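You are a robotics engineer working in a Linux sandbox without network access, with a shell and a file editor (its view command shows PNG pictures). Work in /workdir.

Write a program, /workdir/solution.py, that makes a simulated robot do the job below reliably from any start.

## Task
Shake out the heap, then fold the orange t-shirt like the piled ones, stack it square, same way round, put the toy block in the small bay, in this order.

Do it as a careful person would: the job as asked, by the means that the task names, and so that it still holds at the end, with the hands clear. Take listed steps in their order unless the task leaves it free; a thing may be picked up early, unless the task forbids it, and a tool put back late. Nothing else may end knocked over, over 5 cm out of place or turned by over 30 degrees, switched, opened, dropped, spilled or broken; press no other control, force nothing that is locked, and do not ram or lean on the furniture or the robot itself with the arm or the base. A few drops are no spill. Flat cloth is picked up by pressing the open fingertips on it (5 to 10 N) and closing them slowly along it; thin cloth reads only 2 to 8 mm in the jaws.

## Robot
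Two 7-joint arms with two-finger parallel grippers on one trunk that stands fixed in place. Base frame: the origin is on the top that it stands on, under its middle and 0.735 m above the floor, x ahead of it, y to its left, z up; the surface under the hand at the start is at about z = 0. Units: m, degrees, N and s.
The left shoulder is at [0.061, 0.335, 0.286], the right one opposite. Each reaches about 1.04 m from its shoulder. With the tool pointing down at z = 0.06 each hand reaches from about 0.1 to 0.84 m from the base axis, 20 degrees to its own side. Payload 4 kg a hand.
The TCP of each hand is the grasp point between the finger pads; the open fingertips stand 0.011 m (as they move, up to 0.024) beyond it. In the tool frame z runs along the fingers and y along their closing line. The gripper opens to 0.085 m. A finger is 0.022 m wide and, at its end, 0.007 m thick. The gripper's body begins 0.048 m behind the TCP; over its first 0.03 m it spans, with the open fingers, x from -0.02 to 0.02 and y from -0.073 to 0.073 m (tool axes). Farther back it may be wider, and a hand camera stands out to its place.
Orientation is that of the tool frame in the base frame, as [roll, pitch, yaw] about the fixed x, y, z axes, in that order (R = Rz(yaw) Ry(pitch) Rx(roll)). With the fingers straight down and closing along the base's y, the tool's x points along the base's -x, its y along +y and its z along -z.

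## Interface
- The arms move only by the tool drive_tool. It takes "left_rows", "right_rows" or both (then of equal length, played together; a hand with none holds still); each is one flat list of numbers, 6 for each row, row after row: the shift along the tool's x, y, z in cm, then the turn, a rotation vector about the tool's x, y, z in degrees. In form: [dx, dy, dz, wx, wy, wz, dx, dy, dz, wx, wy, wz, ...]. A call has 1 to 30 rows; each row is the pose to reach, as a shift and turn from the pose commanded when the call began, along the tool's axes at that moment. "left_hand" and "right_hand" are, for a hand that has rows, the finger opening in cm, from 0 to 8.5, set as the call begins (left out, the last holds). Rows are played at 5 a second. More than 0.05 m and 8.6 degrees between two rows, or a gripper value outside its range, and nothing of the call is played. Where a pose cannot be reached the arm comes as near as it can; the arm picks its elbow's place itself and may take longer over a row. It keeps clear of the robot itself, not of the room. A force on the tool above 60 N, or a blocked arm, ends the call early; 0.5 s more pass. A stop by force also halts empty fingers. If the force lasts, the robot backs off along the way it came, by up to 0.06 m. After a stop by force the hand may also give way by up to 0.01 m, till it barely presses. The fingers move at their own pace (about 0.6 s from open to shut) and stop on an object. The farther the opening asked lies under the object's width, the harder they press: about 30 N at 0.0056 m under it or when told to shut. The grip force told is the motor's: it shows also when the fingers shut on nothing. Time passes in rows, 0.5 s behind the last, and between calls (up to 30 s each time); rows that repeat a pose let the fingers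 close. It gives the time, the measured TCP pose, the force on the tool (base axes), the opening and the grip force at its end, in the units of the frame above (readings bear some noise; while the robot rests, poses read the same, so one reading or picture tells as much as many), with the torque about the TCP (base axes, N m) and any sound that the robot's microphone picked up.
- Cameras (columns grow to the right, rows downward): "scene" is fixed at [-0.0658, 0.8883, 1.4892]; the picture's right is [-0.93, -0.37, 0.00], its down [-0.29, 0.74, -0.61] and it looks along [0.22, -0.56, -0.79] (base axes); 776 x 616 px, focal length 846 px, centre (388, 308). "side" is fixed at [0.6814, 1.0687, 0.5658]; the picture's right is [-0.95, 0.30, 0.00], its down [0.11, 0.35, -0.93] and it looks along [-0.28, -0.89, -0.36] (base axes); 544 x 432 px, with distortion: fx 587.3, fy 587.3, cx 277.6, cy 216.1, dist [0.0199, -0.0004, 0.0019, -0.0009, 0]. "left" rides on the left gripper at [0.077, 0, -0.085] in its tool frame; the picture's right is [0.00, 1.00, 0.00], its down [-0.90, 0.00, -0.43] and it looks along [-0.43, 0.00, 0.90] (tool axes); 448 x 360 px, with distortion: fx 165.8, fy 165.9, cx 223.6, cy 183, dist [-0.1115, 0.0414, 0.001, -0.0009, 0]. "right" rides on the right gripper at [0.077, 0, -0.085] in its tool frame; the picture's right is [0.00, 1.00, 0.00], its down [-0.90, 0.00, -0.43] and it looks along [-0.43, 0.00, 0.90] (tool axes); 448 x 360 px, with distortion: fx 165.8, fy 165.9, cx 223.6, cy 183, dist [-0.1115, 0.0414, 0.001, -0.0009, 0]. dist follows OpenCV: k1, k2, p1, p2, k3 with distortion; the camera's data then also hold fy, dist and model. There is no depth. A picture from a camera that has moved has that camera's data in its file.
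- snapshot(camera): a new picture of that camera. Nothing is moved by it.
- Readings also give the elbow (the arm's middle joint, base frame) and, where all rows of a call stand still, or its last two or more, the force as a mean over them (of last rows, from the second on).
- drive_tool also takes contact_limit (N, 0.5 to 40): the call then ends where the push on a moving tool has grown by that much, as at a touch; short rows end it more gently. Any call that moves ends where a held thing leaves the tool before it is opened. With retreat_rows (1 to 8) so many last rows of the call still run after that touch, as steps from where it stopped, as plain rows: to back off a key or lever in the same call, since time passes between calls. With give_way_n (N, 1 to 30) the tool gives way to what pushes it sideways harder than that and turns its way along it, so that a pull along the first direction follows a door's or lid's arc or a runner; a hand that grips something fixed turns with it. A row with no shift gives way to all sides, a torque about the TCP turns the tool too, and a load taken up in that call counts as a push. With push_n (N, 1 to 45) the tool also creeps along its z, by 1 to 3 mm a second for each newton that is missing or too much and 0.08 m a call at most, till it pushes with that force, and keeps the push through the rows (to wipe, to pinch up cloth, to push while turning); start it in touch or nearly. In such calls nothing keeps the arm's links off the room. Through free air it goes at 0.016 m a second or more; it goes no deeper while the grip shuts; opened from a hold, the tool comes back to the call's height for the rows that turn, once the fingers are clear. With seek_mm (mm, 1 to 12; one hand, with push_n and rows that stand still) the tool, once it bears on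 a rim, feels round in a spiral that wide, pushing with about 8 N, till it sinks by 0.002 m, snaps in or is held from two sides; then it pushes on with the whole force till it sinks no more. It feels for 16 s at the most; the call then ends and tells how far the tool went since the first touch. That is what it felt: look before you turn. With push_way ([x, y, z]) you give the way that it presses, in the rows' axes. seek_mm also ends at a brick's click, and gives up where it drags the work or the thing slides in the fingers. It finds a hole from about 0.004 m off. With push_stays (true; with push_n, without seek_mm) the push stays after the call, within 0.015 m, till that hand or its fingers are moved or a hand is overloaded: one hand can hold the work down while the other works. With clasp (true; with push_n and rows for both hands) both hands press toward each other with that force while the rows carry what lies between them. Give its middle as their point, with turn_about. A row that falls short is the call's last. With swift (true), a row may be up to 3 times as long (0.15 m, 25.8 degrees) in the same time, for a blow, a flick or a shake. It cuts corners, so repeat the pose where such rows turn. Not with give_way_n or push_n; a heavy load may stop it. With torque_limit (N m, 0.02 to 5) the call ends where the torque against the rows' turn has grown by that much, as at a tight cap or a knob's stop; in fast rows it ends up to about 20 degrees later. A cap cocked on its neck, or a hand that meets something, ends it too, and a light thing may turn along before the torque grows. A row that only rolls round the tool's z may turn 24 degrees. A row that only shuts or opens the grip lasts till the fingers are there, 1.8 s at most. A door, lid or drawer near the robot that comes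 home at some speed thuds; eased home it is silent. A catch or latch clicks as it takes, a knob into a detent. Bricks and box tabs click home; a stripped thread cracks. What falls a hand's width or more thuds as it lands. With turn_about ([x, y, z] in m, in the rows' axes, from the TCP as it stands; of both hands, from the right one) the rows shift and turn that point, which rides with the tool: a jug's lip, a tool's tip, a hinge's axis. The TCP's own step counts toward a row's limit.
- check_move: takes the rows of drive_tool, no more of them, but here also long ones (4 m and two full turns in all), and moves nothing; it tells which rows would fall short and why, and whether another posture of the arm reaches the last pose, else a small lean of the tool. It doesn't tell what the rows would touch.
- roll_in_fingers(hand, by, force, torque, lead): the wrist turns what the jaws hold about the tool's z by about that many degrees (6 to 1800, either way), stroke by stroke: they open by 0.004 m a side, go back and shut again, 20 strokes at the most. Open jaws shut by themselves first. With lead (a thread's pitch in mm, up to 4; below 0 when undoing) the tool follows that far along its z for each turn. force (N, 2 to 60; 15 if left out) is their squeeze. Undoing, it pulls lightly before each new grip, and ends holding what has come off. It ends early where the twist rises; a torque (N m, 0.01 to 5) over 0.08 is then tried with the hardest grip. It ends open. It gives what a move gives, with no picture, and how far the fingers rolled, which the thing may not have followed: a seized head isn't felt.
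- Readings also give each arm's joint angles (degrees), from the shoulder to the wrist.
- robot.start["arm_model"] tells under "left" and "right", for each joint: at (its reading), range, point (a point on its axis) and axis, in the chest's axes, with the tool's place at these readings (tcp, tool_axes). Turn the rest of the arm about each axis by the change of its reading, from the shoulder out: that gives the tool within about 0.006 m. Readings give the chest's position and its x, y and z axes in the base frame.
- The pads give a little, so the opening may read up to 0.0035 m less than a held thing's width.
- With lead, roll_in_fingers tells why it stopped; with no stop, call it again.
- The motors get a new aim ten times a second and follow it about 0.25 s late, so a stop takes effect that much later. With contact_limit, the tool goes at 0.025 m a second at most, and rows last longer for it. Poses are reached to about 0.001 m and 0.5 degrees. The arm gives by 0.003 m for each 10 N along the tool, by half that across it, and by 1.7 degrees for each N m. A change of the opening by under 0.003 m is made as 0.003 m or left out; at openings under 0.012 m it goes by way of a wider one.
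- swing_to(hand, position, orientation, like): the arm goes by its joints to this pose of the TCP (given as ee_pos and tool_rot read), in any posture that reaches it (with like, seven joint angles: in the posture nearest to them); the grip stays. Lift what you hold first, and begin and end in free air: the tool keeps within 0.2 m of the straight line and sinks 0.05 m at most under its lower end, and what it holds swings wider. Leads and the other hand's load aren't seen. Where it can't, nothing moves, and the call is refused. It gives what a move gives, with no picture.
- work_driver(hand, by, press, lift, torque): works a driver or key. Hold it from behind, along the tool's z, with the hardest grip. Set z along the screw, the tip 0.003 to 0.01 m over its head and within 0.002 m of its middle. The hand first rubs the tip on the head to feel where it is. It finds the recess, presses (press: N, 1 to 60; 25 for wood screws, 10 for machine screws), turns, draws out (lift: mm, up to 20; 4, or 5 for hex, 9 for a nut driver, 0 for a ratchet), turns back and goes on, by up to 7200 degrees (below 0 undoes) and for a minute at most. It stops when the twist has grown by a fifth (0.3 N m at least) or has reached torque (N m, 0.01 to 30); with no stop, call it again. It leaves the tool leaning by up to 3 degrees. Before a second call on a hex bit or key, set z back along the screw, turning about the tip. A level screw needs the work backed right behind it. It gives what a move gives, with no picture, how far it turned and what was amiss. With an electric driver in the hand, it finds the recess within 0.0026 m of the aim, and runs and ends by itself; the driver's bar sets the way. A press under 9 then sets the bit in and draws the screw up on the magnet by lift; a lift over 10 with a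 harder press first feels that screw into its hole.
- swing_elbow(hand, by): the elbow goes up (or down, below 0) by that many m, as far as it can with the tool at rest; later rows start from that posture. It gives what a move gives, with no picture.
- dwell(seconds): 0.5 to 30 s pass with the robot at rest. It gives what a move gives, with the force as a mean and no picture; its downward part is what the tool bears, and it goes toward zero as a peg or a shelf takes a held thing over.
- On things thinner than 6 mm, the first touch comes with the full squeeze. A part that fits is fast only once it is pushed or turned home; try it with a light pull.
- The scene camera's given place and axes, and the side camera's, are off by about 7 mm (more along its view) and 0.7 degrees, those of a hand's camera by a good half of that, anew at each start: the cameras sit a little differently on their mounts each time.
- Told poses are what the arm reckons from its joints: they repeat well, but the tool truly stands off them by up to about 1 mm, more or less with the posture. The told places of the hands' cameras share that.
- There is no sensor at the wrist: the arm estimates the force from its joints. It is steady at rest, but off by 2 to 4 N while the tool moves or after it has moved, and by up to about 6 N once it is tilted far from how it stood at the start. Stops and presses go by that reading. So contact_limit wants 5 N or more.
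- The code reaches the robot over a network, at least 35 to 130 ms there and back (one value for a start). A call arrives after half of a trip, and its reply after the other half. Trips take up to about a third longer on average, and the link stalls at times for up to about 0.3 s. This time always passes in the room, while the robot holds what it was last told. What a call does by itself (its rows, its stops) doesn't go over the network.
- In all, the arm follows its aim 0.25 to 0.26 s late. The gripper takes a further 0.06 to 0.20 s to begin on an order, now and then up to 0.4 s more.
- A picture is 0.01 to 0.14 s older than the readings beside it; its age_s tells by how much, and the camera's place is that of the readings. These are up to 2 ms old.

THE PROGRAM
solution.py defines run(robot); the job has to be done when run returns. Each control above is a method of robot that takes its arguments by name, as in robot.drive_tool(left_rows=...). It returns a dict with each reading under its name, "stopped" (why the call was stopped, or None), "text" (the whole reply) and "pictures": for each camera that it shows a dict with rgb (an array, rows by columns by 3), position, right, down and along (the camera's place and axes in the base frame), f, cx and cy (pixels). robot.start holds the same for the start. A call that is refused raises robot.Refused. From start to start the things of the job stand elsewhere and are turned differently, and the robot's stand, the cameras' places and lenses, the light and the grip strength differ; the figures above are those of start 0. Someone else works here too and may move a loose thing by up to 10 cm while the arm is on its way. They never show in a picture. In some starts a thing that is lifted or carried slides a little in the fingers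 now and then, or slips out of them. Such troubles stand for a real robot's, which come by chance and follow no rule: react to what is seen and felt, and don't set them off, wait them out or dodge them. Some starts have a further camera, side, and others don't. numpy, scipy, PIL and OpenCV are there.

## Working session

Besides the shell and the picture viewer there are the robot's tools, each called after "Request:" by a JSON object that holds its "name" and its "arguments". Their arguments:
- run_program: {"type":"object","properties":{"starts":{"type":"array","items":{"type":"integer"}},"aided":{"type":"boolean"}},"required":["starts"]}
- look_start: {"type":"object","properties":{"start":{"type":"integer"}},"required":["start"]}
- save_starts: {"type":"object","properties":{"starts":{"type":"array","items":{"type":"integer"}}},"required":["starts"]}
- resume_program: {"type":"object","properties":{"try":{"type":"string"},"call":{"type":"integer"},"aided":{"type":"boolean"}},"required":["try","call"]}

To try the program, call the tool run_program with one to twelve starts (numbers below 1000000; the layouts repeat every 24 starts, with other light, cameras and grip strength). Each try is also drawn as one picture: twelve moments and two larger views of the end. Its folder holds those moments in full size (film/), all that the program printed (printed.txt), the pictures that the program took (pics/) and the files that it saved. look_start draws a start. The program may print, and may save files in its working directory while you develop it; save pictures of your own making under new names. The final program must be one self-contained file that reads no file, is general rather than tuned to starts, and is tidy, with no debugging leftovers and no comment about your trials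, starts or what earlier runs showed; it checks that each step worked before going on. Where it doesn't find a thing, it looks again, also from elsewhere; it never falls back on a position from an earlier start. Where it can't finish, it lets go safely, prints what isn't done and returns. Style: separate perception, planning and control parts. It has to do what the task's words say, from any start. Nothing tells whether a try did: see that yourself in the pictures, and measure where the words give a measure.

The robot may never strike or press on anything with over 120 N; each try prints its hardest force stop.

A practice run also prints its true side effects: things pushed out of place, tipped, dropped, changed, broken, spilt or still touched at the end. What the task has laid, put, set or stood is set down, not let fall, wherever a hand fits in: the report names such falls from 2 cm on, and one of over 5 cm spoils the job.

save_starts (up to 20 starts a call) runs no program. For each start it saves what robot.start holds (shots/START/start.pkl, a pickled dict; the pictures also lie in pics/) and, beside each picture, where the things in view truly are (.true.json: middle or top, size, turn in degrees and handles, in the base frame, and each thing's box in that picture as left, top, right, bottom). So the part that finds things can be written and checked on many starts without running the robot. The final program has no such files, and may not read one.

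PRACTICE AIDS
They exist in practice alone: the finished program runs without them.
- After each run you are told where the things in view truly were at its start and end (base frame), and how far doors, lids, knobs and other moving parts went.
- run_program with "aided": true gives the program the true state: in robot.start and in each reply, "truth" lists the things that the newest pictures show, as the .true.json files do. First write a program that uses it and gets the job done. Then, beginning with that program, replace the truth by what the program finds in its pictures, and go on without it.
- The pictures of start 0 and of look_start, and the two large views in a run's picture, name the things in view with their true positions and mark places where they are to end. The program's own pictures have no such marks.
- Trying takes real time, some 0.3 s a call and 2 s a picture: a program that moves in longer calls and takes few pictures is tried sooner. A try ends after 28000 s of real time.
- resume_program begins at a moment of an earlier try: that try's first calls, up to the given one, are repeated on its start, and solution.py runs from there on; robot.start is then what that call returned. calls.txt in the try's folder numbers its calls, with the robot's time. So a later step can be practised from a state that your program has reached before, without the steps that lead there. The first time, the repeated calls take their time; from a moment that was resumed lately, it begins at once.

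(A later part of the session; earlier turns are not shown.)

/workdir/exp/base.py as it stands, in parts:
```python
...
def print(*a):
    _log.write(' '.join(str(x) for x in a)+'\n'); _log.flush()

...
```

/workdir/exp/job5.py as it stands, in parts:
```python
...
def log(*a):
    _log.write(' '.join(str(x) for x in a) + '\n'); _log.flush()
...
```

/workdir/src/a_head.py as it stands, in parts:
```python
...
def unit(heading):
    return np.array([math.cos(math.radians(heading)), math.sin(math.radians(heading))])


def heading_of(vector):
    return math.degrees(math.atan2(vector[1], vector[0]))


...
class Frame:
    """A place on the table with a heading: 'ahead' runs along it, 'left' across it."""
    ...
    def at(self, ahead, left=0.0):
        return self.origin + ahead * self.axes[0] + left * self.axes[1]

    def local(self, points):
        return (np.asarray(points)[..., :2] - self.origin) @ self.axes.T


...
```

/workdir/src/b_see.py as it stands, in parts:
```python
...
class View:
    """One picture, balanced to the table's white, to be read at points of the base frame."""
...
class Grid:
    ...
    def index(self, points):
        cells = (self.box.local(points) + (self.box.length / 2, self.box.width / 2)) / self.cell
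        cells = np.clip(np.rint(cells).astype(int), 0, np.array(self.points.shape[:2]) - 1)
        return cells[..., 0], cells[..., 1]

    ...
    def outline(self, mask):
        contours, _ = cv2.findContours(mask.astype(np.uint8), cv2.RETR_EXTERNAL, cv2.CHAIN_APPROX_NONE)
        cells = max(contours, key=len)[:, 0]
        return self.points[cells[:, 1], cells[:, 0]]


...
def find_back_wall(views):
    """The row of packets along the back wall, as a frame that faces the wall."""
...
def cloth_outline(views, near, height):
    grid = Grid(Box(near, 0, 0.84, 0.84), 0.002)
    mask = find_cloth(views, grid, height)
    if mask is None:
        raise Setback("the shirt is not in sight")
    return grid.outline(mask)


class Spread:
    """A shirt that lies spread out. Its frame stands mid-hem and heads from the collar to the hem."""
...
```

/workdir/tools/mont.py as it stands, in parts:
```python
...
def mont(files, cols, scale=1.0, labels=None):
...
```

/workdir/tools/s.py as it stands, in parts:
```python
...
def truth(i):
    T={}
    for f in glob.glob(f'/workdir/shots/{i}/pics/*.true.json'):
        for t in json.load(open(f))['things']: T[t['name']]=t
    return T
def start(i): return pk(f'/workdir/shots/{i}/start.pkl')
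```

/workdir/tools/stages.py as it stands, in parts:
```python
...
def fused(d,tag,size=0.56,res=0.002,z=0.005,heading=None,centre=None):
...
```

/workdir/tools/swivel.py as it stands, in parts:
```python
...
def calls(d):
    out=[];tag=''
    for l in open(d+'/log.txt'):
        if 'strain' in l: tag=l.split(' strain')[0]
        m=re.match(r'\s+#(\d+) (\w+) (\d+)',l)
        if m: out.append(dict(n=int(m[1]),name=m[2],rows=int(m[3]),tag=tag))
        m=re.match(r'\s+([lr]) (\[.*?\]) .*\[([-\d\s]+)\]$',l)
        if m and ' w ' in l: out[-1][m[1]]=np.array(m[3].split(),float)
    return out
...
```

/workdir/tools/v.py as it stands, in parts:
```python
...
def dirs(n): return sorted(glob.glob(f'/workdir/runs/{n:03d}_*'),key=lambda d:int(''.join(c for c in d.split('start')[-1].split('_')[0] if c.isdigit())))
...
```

```bash
cd /workdir && python - <<'E'
from tools.stages import *
print(start(0)['arm_model']['left']['range'])
row=[]
for i in range(24):
    T=truth(i); sh=T['orange t-shirt']; te=T['folded teal t-shirt']; b=T['toy block']
    s=start(i); w=S.find_back_wall([S.View(p,0.085 if n in S.HANDS else None) for n,p in s['pictures'].items()])
    print(i,'heap',np.round(sh['centre'][:2],2),round(S.heading_of(np.array(sh['neck'])-sh['centre'])),'wall',round(w.heading),'pile',np.round(te['centre'][:2],2),round(te['yaw']+90),'block',np.round(b['centre'][:2],2),round(b['yaw']), list(s['pictures']))
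ims=[];lab=[]
for d in dirs(9):
    n=int(d.split('start')[-1]); sh=truth(n%24)['orange t-shirt']; H=S.Frame(sh['centre'],S.heading_of(np.array(sh['neck'])-sh['centre']))
    im=fused(d,'heap',0.32,0.0009,0.005,H.heading,H.origin)
    if im is None: continue
    for a,l in ((-0.074,0.078),(0.088,-0.074)): cv2.circle(im,(int((0.16-l)/0.0009),int((0.16-a)/0.0009)),4,(255,0,0),-1)
    ims.append(im); lab.append(str(n))
cv2.imwrite('out/a.png',mont(ims,5,1.0,lab))
E
```

```text
[[-175.0, 175.0], [-126.0, 126.0], [-175.0, 175.0], [2.0, 145.0], [-175.0, 175.0], [-117.0, 117.0], [-175.0, 175.0]]
0 heap [ 0.65 -0.04] -23 wall 0 pile [ 0.42 -0.42] 8 block [0.35 0.27] -72 ['scene', 'right', 'left', 'side']
1 heap [0.7  0.22] -11 wall -1 pile [ 0.4  -0.34] 14 block [0.37 0.42] -85 ['scene', 'right', 'left', 'side']
2 heap [0.67 0.06] -11 wall 0 pile [ 0.37 -0.48] 9 block [0.3 0.3] -73 ['scene', 'right', 'left', 'side']
3 heap [0.71 0.17] -6 wall -1 pile [ 0.39 -0.25] 23 block [0.39 0.46] -97 ['scene', 'right', 'left', 'side']
4 heap [0.72 0.2 ] -20 wall 0 pile [ 0.42 -0.26] 15 block [0.38 0.43] -116 ['scene', 'right', 'left', 'side']
5 heap [0.72 0.  ] -17 wall -1 pile [ 0.42 -0.35] -20 block [0.37 0.34] -108 ['scene', 'right', 'left', 'side']
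6 heap [ 0.63 -0.01] -15 wall 1 pile [ 0.43 -0.45] -1 block [0.38 0.29] -67 ['scene', 'right', 'left', 'side']
7 heap [0.48 0.16] 37 wall 45 pile [ 0.56 -0.29] 50 block [0.02 0.15] -25 ['scene', 'right', 'left', 'side']
8 heap [0.58 0.02] 3 wall -1 pile [ 0.36 -0.4 ] 10 block [0.31 0.28] -72 ['scene', 'right', 'left', 'side']
9 heap [0.67 0.21] 2 wall 0 pile [ 0.41 -0.36] 0 block [0.36 0.42] -79 ['scene', 'right', 'left', 'side']
10 heap [0.68 0.28] -27 wall 0 pile [ 0.38 -0.2 ] 3 block [0.36 0.56] -99 ['scene', 'right', 'left', 'side']
11 heap [0.69 0.17] -22 wall 1 pile [ 0.38 -0.35] -4 block [0.38 0.45] -84 ['scene', 'right', 'left', 'side']
12 heap [0.69 0.15] -13 wall -4 pile [ 0.38 -0.36] -13 block [0.38 0.41] -107 ['scene', 'right', 'left', 'side']
13 heap [ 0.65 -0.01] -27 wall 0 pile [ 0.4  -0.48] -17 block [0.39 0.26] -108 ['scene', 'right', 'left', 'side']
14 heap [0.65 0.12] 2 wall 4 pile [ 0.38 -0.33] -12 block [0.31 0.39] -116 ['scene', 'right', 'left', 'side']
15 heap [0.62 0.03] -9 wall -2 pile [ 0.41 -0.36] -1 block [0.38 0.37] -74 ['scene', 'right', 'left', 'side']
16 heap [0.64 0.22] -18 wall 0 pile [ 0.38 -0.19] 19 block [0.37 0.56] -97 ['scene', 'right', 'left', 'side']
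17 heap [0.63 0.02] 4 wall 2 pile [ 0.34 -0.56] -2 block [0.34 0.24] -86 ['scene', 'right', 'left', 'side']
18 heap [0.71 0.11] -28 wall 1 pile [ 0.45 -0.34] -11 block [0.35 0.32] -79 ['scene', 'right', 'left', 'side']
19 heap [0.62 0.02] -16 wall -1 pile [ 0.36 -0.42] 6 block [0.31 0.29] -95 ['scene', 'right', 'left', 'side']
20 heap [0.63 0.01] -11 wall 0 pile [ 0.44 -0.56] 4 block [0.39 0.27] -116 ['scene', 'right', 'left', 'side']
21 heap [0.64 0.14] -9 wall 0 pile [ 0.38 -0.38] 22 block [0.36 0.4 ] -104 ['scene', 'right', 'left', 'side']
22 heap [ 0.68 -0.06] -15 wall 1 pile [ 0.41 -0.45] 11 block [0.38 0.27] -108 ['scene', 'right', 'left', 'side']
23 heap [0.6  0.27] -20 wall 2 pile [ 0.34 -0.12] -7 block [0.3  0.58] -81 ['scene', 'right', 'left', 'side']
```

View /workdir/out/a.png

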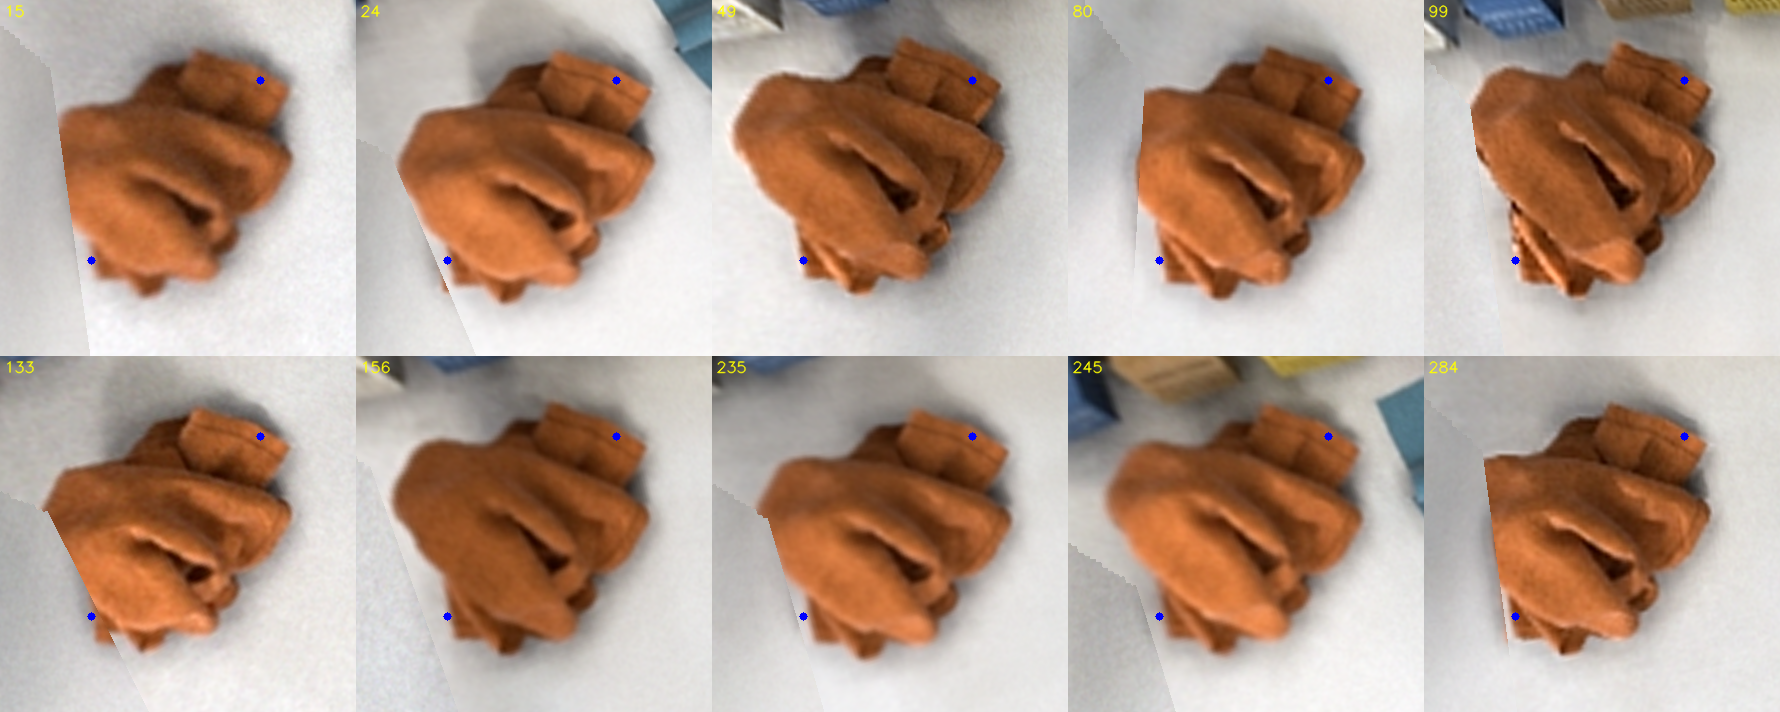

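```bash
cd /workdir && cat > /tmp/t1.py <<'E'
from tools.stages import *
ims=[];lab=[]
def find_cuffs(outline, heading):
    hull = cv2.convexHull(outline.astype(np.float32))[:, 0]
    spans = np.linalg.norm(hull[:, None] - hull, axis=2)
    first, second = np.unravel_index(spans.argmax(), spans.shape)
    frame = S.Frame((0,0), heading)
    left = max(first, second, key=lambda k: frame.local(hull[k])[1])
    far = hull[spans[left] > spans.max() - 0.02]
    across = S.Frame(hull[left], S.heading_of(far.mean(0) - hull[left]))
    cuff = far[across.local(far)[:,1] < across.local(far)[:,1].min() + 0.03]
    right = cuff[np.linalg.norm(cuff - hull[left], axis=1).argmax()]
    return hull[left], right, spans.max()
for d in dirs(9):
    n=int(d.split('start')[-1]); sh=truth(n%24)['orange t-shirt']; H=S.Frame(sh['centre'],S.heading_of(np.array(sh['neck'])-sh['centre']))
    if not os.path.exists(d+'/heap_left.pkl'): continue
    V=[S.View(pk(f'{d}/heap_{h}.pkl'),0.02) for h in S.HANDS]
    out=S.cloth_outline(V,H.origin,0.005); loc=H.local(out)
    a,b,D=find_cuffs(out,0)
    print(n,H.local(a).round(3),H.local(b).round(3),round(D,3),round(S.heading_of(a-b)-H.heading), [np.round([*H.local(v.position),v.position[2]],2) for v in V])
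    im=fused(d,'heap',0.32,0.0012,0.005,H.heading,H.origin)
    for p in loc: cv2.circle(im,(int((0.16-p[1])/0.0012),int((0.16-p[0])/0.0012)),0,(0,255,0),-1)
    for p in H.local(np.array([a,b])): cv2.circle(im,(int((0.16-p[1])/0.0012),int((0.16-p[0])/0.0012)),4,(255,0,0),-1)
    ims.append(im); lab.append(str(n))
cv2.imwrite('out/a.png',mont(ims,5,1.0,lab))
E
python - < /tmp/t1.py
```

```text
15 [-0.084  0.067] [ 0.08  -0.094] 0.23 135 [array([-0.05,  0.21,  0.43]), array([ 0.  , -0.2 ,  0.43])]
24 [-0.091  0.066] [ 0.079 -0.099] 0.237 136 [array([-0.15,  0.18,  0.43]), array([ 0.01, -0.2 ,  0.43])]
49 [-0.085  0.071] [ 0.092 -0.084] 0.235 139 [array([-0.15,  0.19,  0.43]), array([-0.08, -0.24,  0.41])]
80 [-0.091  0.063] [ 0.089 -0.085] 0.233 140 [array([-0.05,  0.21,  0.43]), array([-0.07, -0.2 ,  0.43])]
99 [-0.089  0.067] [ 0.082 -0.092] 0.234 137 [array([-0.15,  0.21,  0.43]), array([-0.15, -0.2 ,  0.43])]
133 [-0.094  0.068] [ 0.085 -0.089] 0.238 139 [array([-0.16,  0.15,  0.43]), array([ 0.03, -0.21,  0.43])]
156 [-0.089  0.066] [ 0.082 -0.092] 0.233 137 [array([-0.17,  0.19,  0.43]), array([-0.09, -0.22,  0.43])]
235 [-0.089  0.064] [ 0.075 -0.101] 0.233 135 [array([-0.15,  0.18,  0.43]), array([-0.03, -0.21,  0.43])]
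245 [-0.089  0.062] [ 0.081 -0.092] 0.229 138 [array([-0.21,  0.17,  0.43]), array([-0.09, -0.23,  0.43])]
284 [-0.089  0.073] [ 0.082 -0.089] 0.235 137 [array([-0.08,  0.2 ,  0.43]), array([-0.02, -0.2 ,  0.43])]
```

View /workdir/out/a.png

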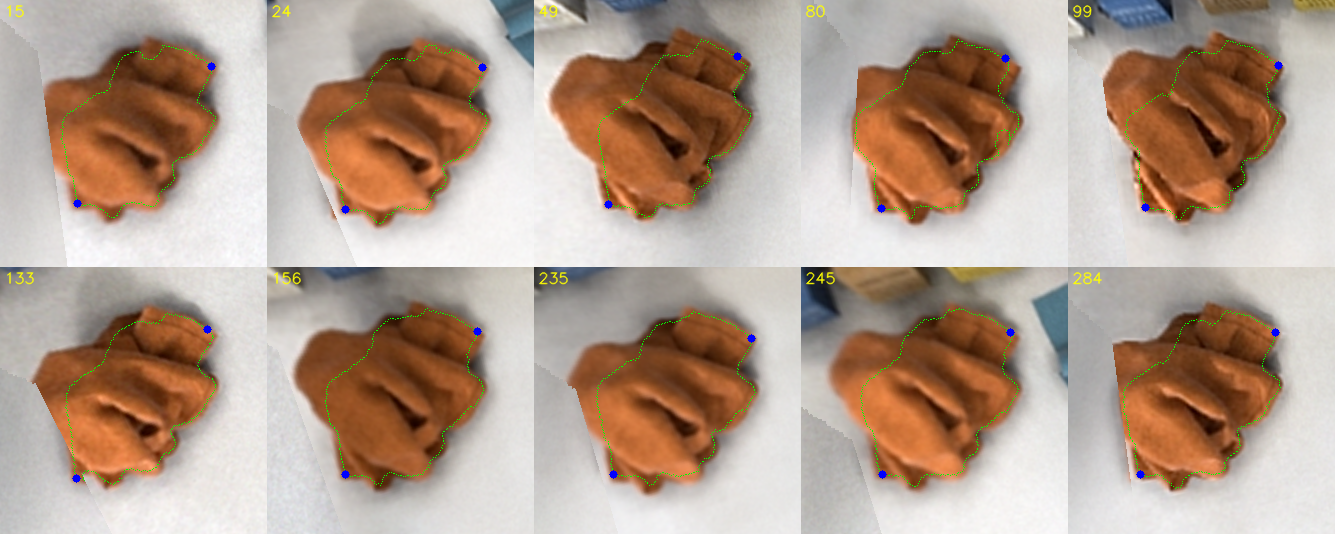

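```bash
cd /workdir && cat > /tmp/t1.py <<'E'
from tools.stages import *
R=[]
for d in dirs(9):
    n=int(d.split('start')[-1]); sh=truth(n%24)['orange t-shirt']; H=S.Frame(sh['centre'],S.heading_of(np.array(sh['neck'])-sh['centre']))
    if not os.path.exists(d+'/heap_left.pkl'): continue
    V=[S.View(pk(f'{d}/heap_{h}.pkl'),0.02) for h in S.HANDS]
    out=S.cloth_outline(V,H.origin,0.005)
    w=[np.ptp(out@S.unit(a)) for a in range(90,181,5)]
    row=[]
    for v,c,dirn,z in ((V[0],H.at(-0.088,0.066),137,0.002),(V[1],H.at(0.082,-0.092),-70,0.005)):
        o=S.cloth_outline([v],H.origin,z); o=o[np.linalg.norm(o-c,axis=1)<0.03]; r=o@S.unit(H.heading+dirn)
        row+=list(H.local(o[r>r.max()-0.003].mean(0)))
    R.append(row); print(n,np.round(row,3), round(H.heading), np.round(np.array(w)*1000).astype(int))
print(np.mean(R,0).round(4),np.std(R,0).round(4))
sh=truth(0)['orange t-shirt']; print(sh)
E
python - < /tmp/t1.py
```

```text
15 [-0.089  0.071  0.079 -0.094] -9 [192 198 207 215 221 226 229 230 230 228 226 223 219 218 215 212 208 202
 194]
24 [-0.097  0.075  0.078 -0.098] -23 [218 225 231 234 236 236 235 233 230 226 225 223 221 217 211 204 196 186
 182]
49 [-0.093  0.067  0.083 -0.095] -11 [196 207 216 223 229 233 235 235 235 233 231 228 224 223 221 217 212 205
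 196]
80 [-0.088  0.079  0.077 -0.098] 3 [194 197 198 198 203 208 216 223 228 231 233 233 232 229 226 223 223 221
 218]
99 [-0.088  0.076  0.08  -0.093] -6 [190 195 201 210 218 225 229 233 234 233 233 231 228 224 224 222 219 214
 208]
133 [-0.092  0.066  0.077 -0.095] -27 [224 230 234 237 238 238 236 234 229 223 218 212 208 202 195 186 178 172
 166]
156 [-0.087  0.073  0.078 -0.095] -13 [196 203 212 220 226 230 232 233 232 229 228 225 221 219 217 214 209 202
 194]
235 [-0.086  0.07   0.073 -0.101] -16 [204 213 220 226 230 232 233 232 229 226 223 218 215 214 212 208 202 195
 186]
245 [-0.088  0.074  0.075 -0.095] -17 [202 211 218 223 227 229 229 229 227 225 223 221 221 219 216 212 205 198
 192]
284 [-0.093  0.078  0.079 -0.088] -11 [196 203 212 219 226 231 234 235 234 232 230 228 225 223 220 217 212 206
 198]
[-0.0901  0.0727  0.0778 -0.0952] [0.0033 0.0041 0.0027 0.0033]
{'name': 'orange t-shirt', 'centre': [0.646, -0.04, 0.032], 'corners': [[0.589, 0.068, 0.003], [0.553, 0.024, 0.004], [0.678, -0.163, 0.008], [0.738, -0.097, 0.002]], 'top_z': 0.111, 'own_corners': [[0.567, -0.034, 0.001], [0.64, -0.036, 0.001], [0.682, -0.145, 0.001], [0.602, 0.043, 0.001]], 'lies_open': 0.21, 'neck': [0.726, -0.074, 0.005], 'box': [134, 179, 204, 243]}
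```

```bash
cd /workdir && cat > /tmp/t2.py <<'E'
from tools.stages import *
import re
Grid,Box,Plan,Frame=S.Grid,S.Box,S.Plan,S.Frame
def flap_edge(view, crease, sign):
    grid = Grid(Box(crease.at(0.09, sign * 0.11), crease.heading, 0.2, 0.07), 0.001)
    light = np.log(Plan(view, grid, 0.005).light)
    dark = np.clip(cv2.GaussianBlur(light, (0, 0), 6) - cv2.GaussianBlur(light, (0, 0), 1.2), -0.06, 0.06)
    ahead, left = np.moveaxis(crease.local(grid.points), -1, 0)
    depths, slopes = np.arange(0.055, 0.13, 0.001), np.arange(0.15, 0.75, 0.05)
    across = np.linspace(-0.03, 0.03, 31)
    score=np.zeros((len(depths),len(slopes)))
    for i,d in enumerate(depths):
        for j,s in enumerate(slopes):
            P=crease.origin+np.c_[d-s*across,sign*(0.11+across)]@crease.axes
            score[i,j]=dark[grid.index(P)].mean()
    i,j=np.unravel_index(score.argmax(),score.shape); prof=score.max(1); second=prof[abs(depths-depths[i])>0.012].max()
    return depths[i],slopes[j],score.max(),second
ims=[];lab=[]
for d in dirs(9):
    n=int(d.split('start')[-1]); L=open(d+'/log.txt').read()
    m=re.search(r'^s1 \[\s*(\S+)\s+(\S+)\s*\] (\S+)',L,re.M)
    if not m: continue
    F=S.Frame([float(m[1]),float(m[2])],float(m[3]))
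    V=[S.View(pk(f'{d}/s1_{h}.pkl'),0.02) for h in S.HANDS]
    s=S.Spread(S.cloth_outline(V,F.at(-0.2),0.004),F.heading)
    c=F.at(-0.2); res=0.0012; size=(0.25,0.52); im=fused(d,'s1',size,res,0.005,F.heading,c); row=[]
    for v,sign in zip(V,(1,-1)):
        dp,sl,sc,s2=flap_edge(v,s.top,sign); row+=[dp,sl,sc,s2]
        P=Frame(c,F.heading).local(np.array([s.top.at(dp-sl*a,sign*(0.11+a)) for a in (-0.03,0.03)]))
        for p in P: cv2.circle(im,(int((size[1]/2-p[1])/res),int((size[0]/2-p[0])/res)),3,(255,0,0),-1)
    print(n,np.round(row,3),round(s.length,3))
    ims.append(im); lab.append(str(n))
cv2.imwrite('out/a.png',mont(ims,4,1.0,lab))
E
python - < /tmp/t2.py
```

```text
15 [0.08  0.45  0.06  0.012 0.097 0.4   0.054 0.02 ] 0.29
24 [0.081 0.55  0.06  0.014 0.104 0.4   0.06  0.008] 0.285
49 [0.072 0.55  0.06  0.006 0.094 0.5   0.058 0.014] 0.278
80 [0.09  0.5   0.059 0.019 0.096 0.35  0.058 0.012] 0.287
99 [0.081 0.55  0.06  0.035 0.095 0.5   0.059 0.04 ] 0.282
133 [0.072 0.55  0.054 0.007 0.094 0.45  0.059 0.004] 0.276
156 [0.085 0.3   0.06  0.014 0.08  0.4   0.06  0.016] 0.274
235 [0.093 0.5   0.058 0.01  0.097 0.25  0.06  0.02 ] 0.282
245 [0.09  0.5   0.057 0.012 0.091 0.35  0.06  0.006] 0.279
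284 [0.086 0.6   0.06  0.007 0.097 0.35  0.059 0.002] 0.288
```

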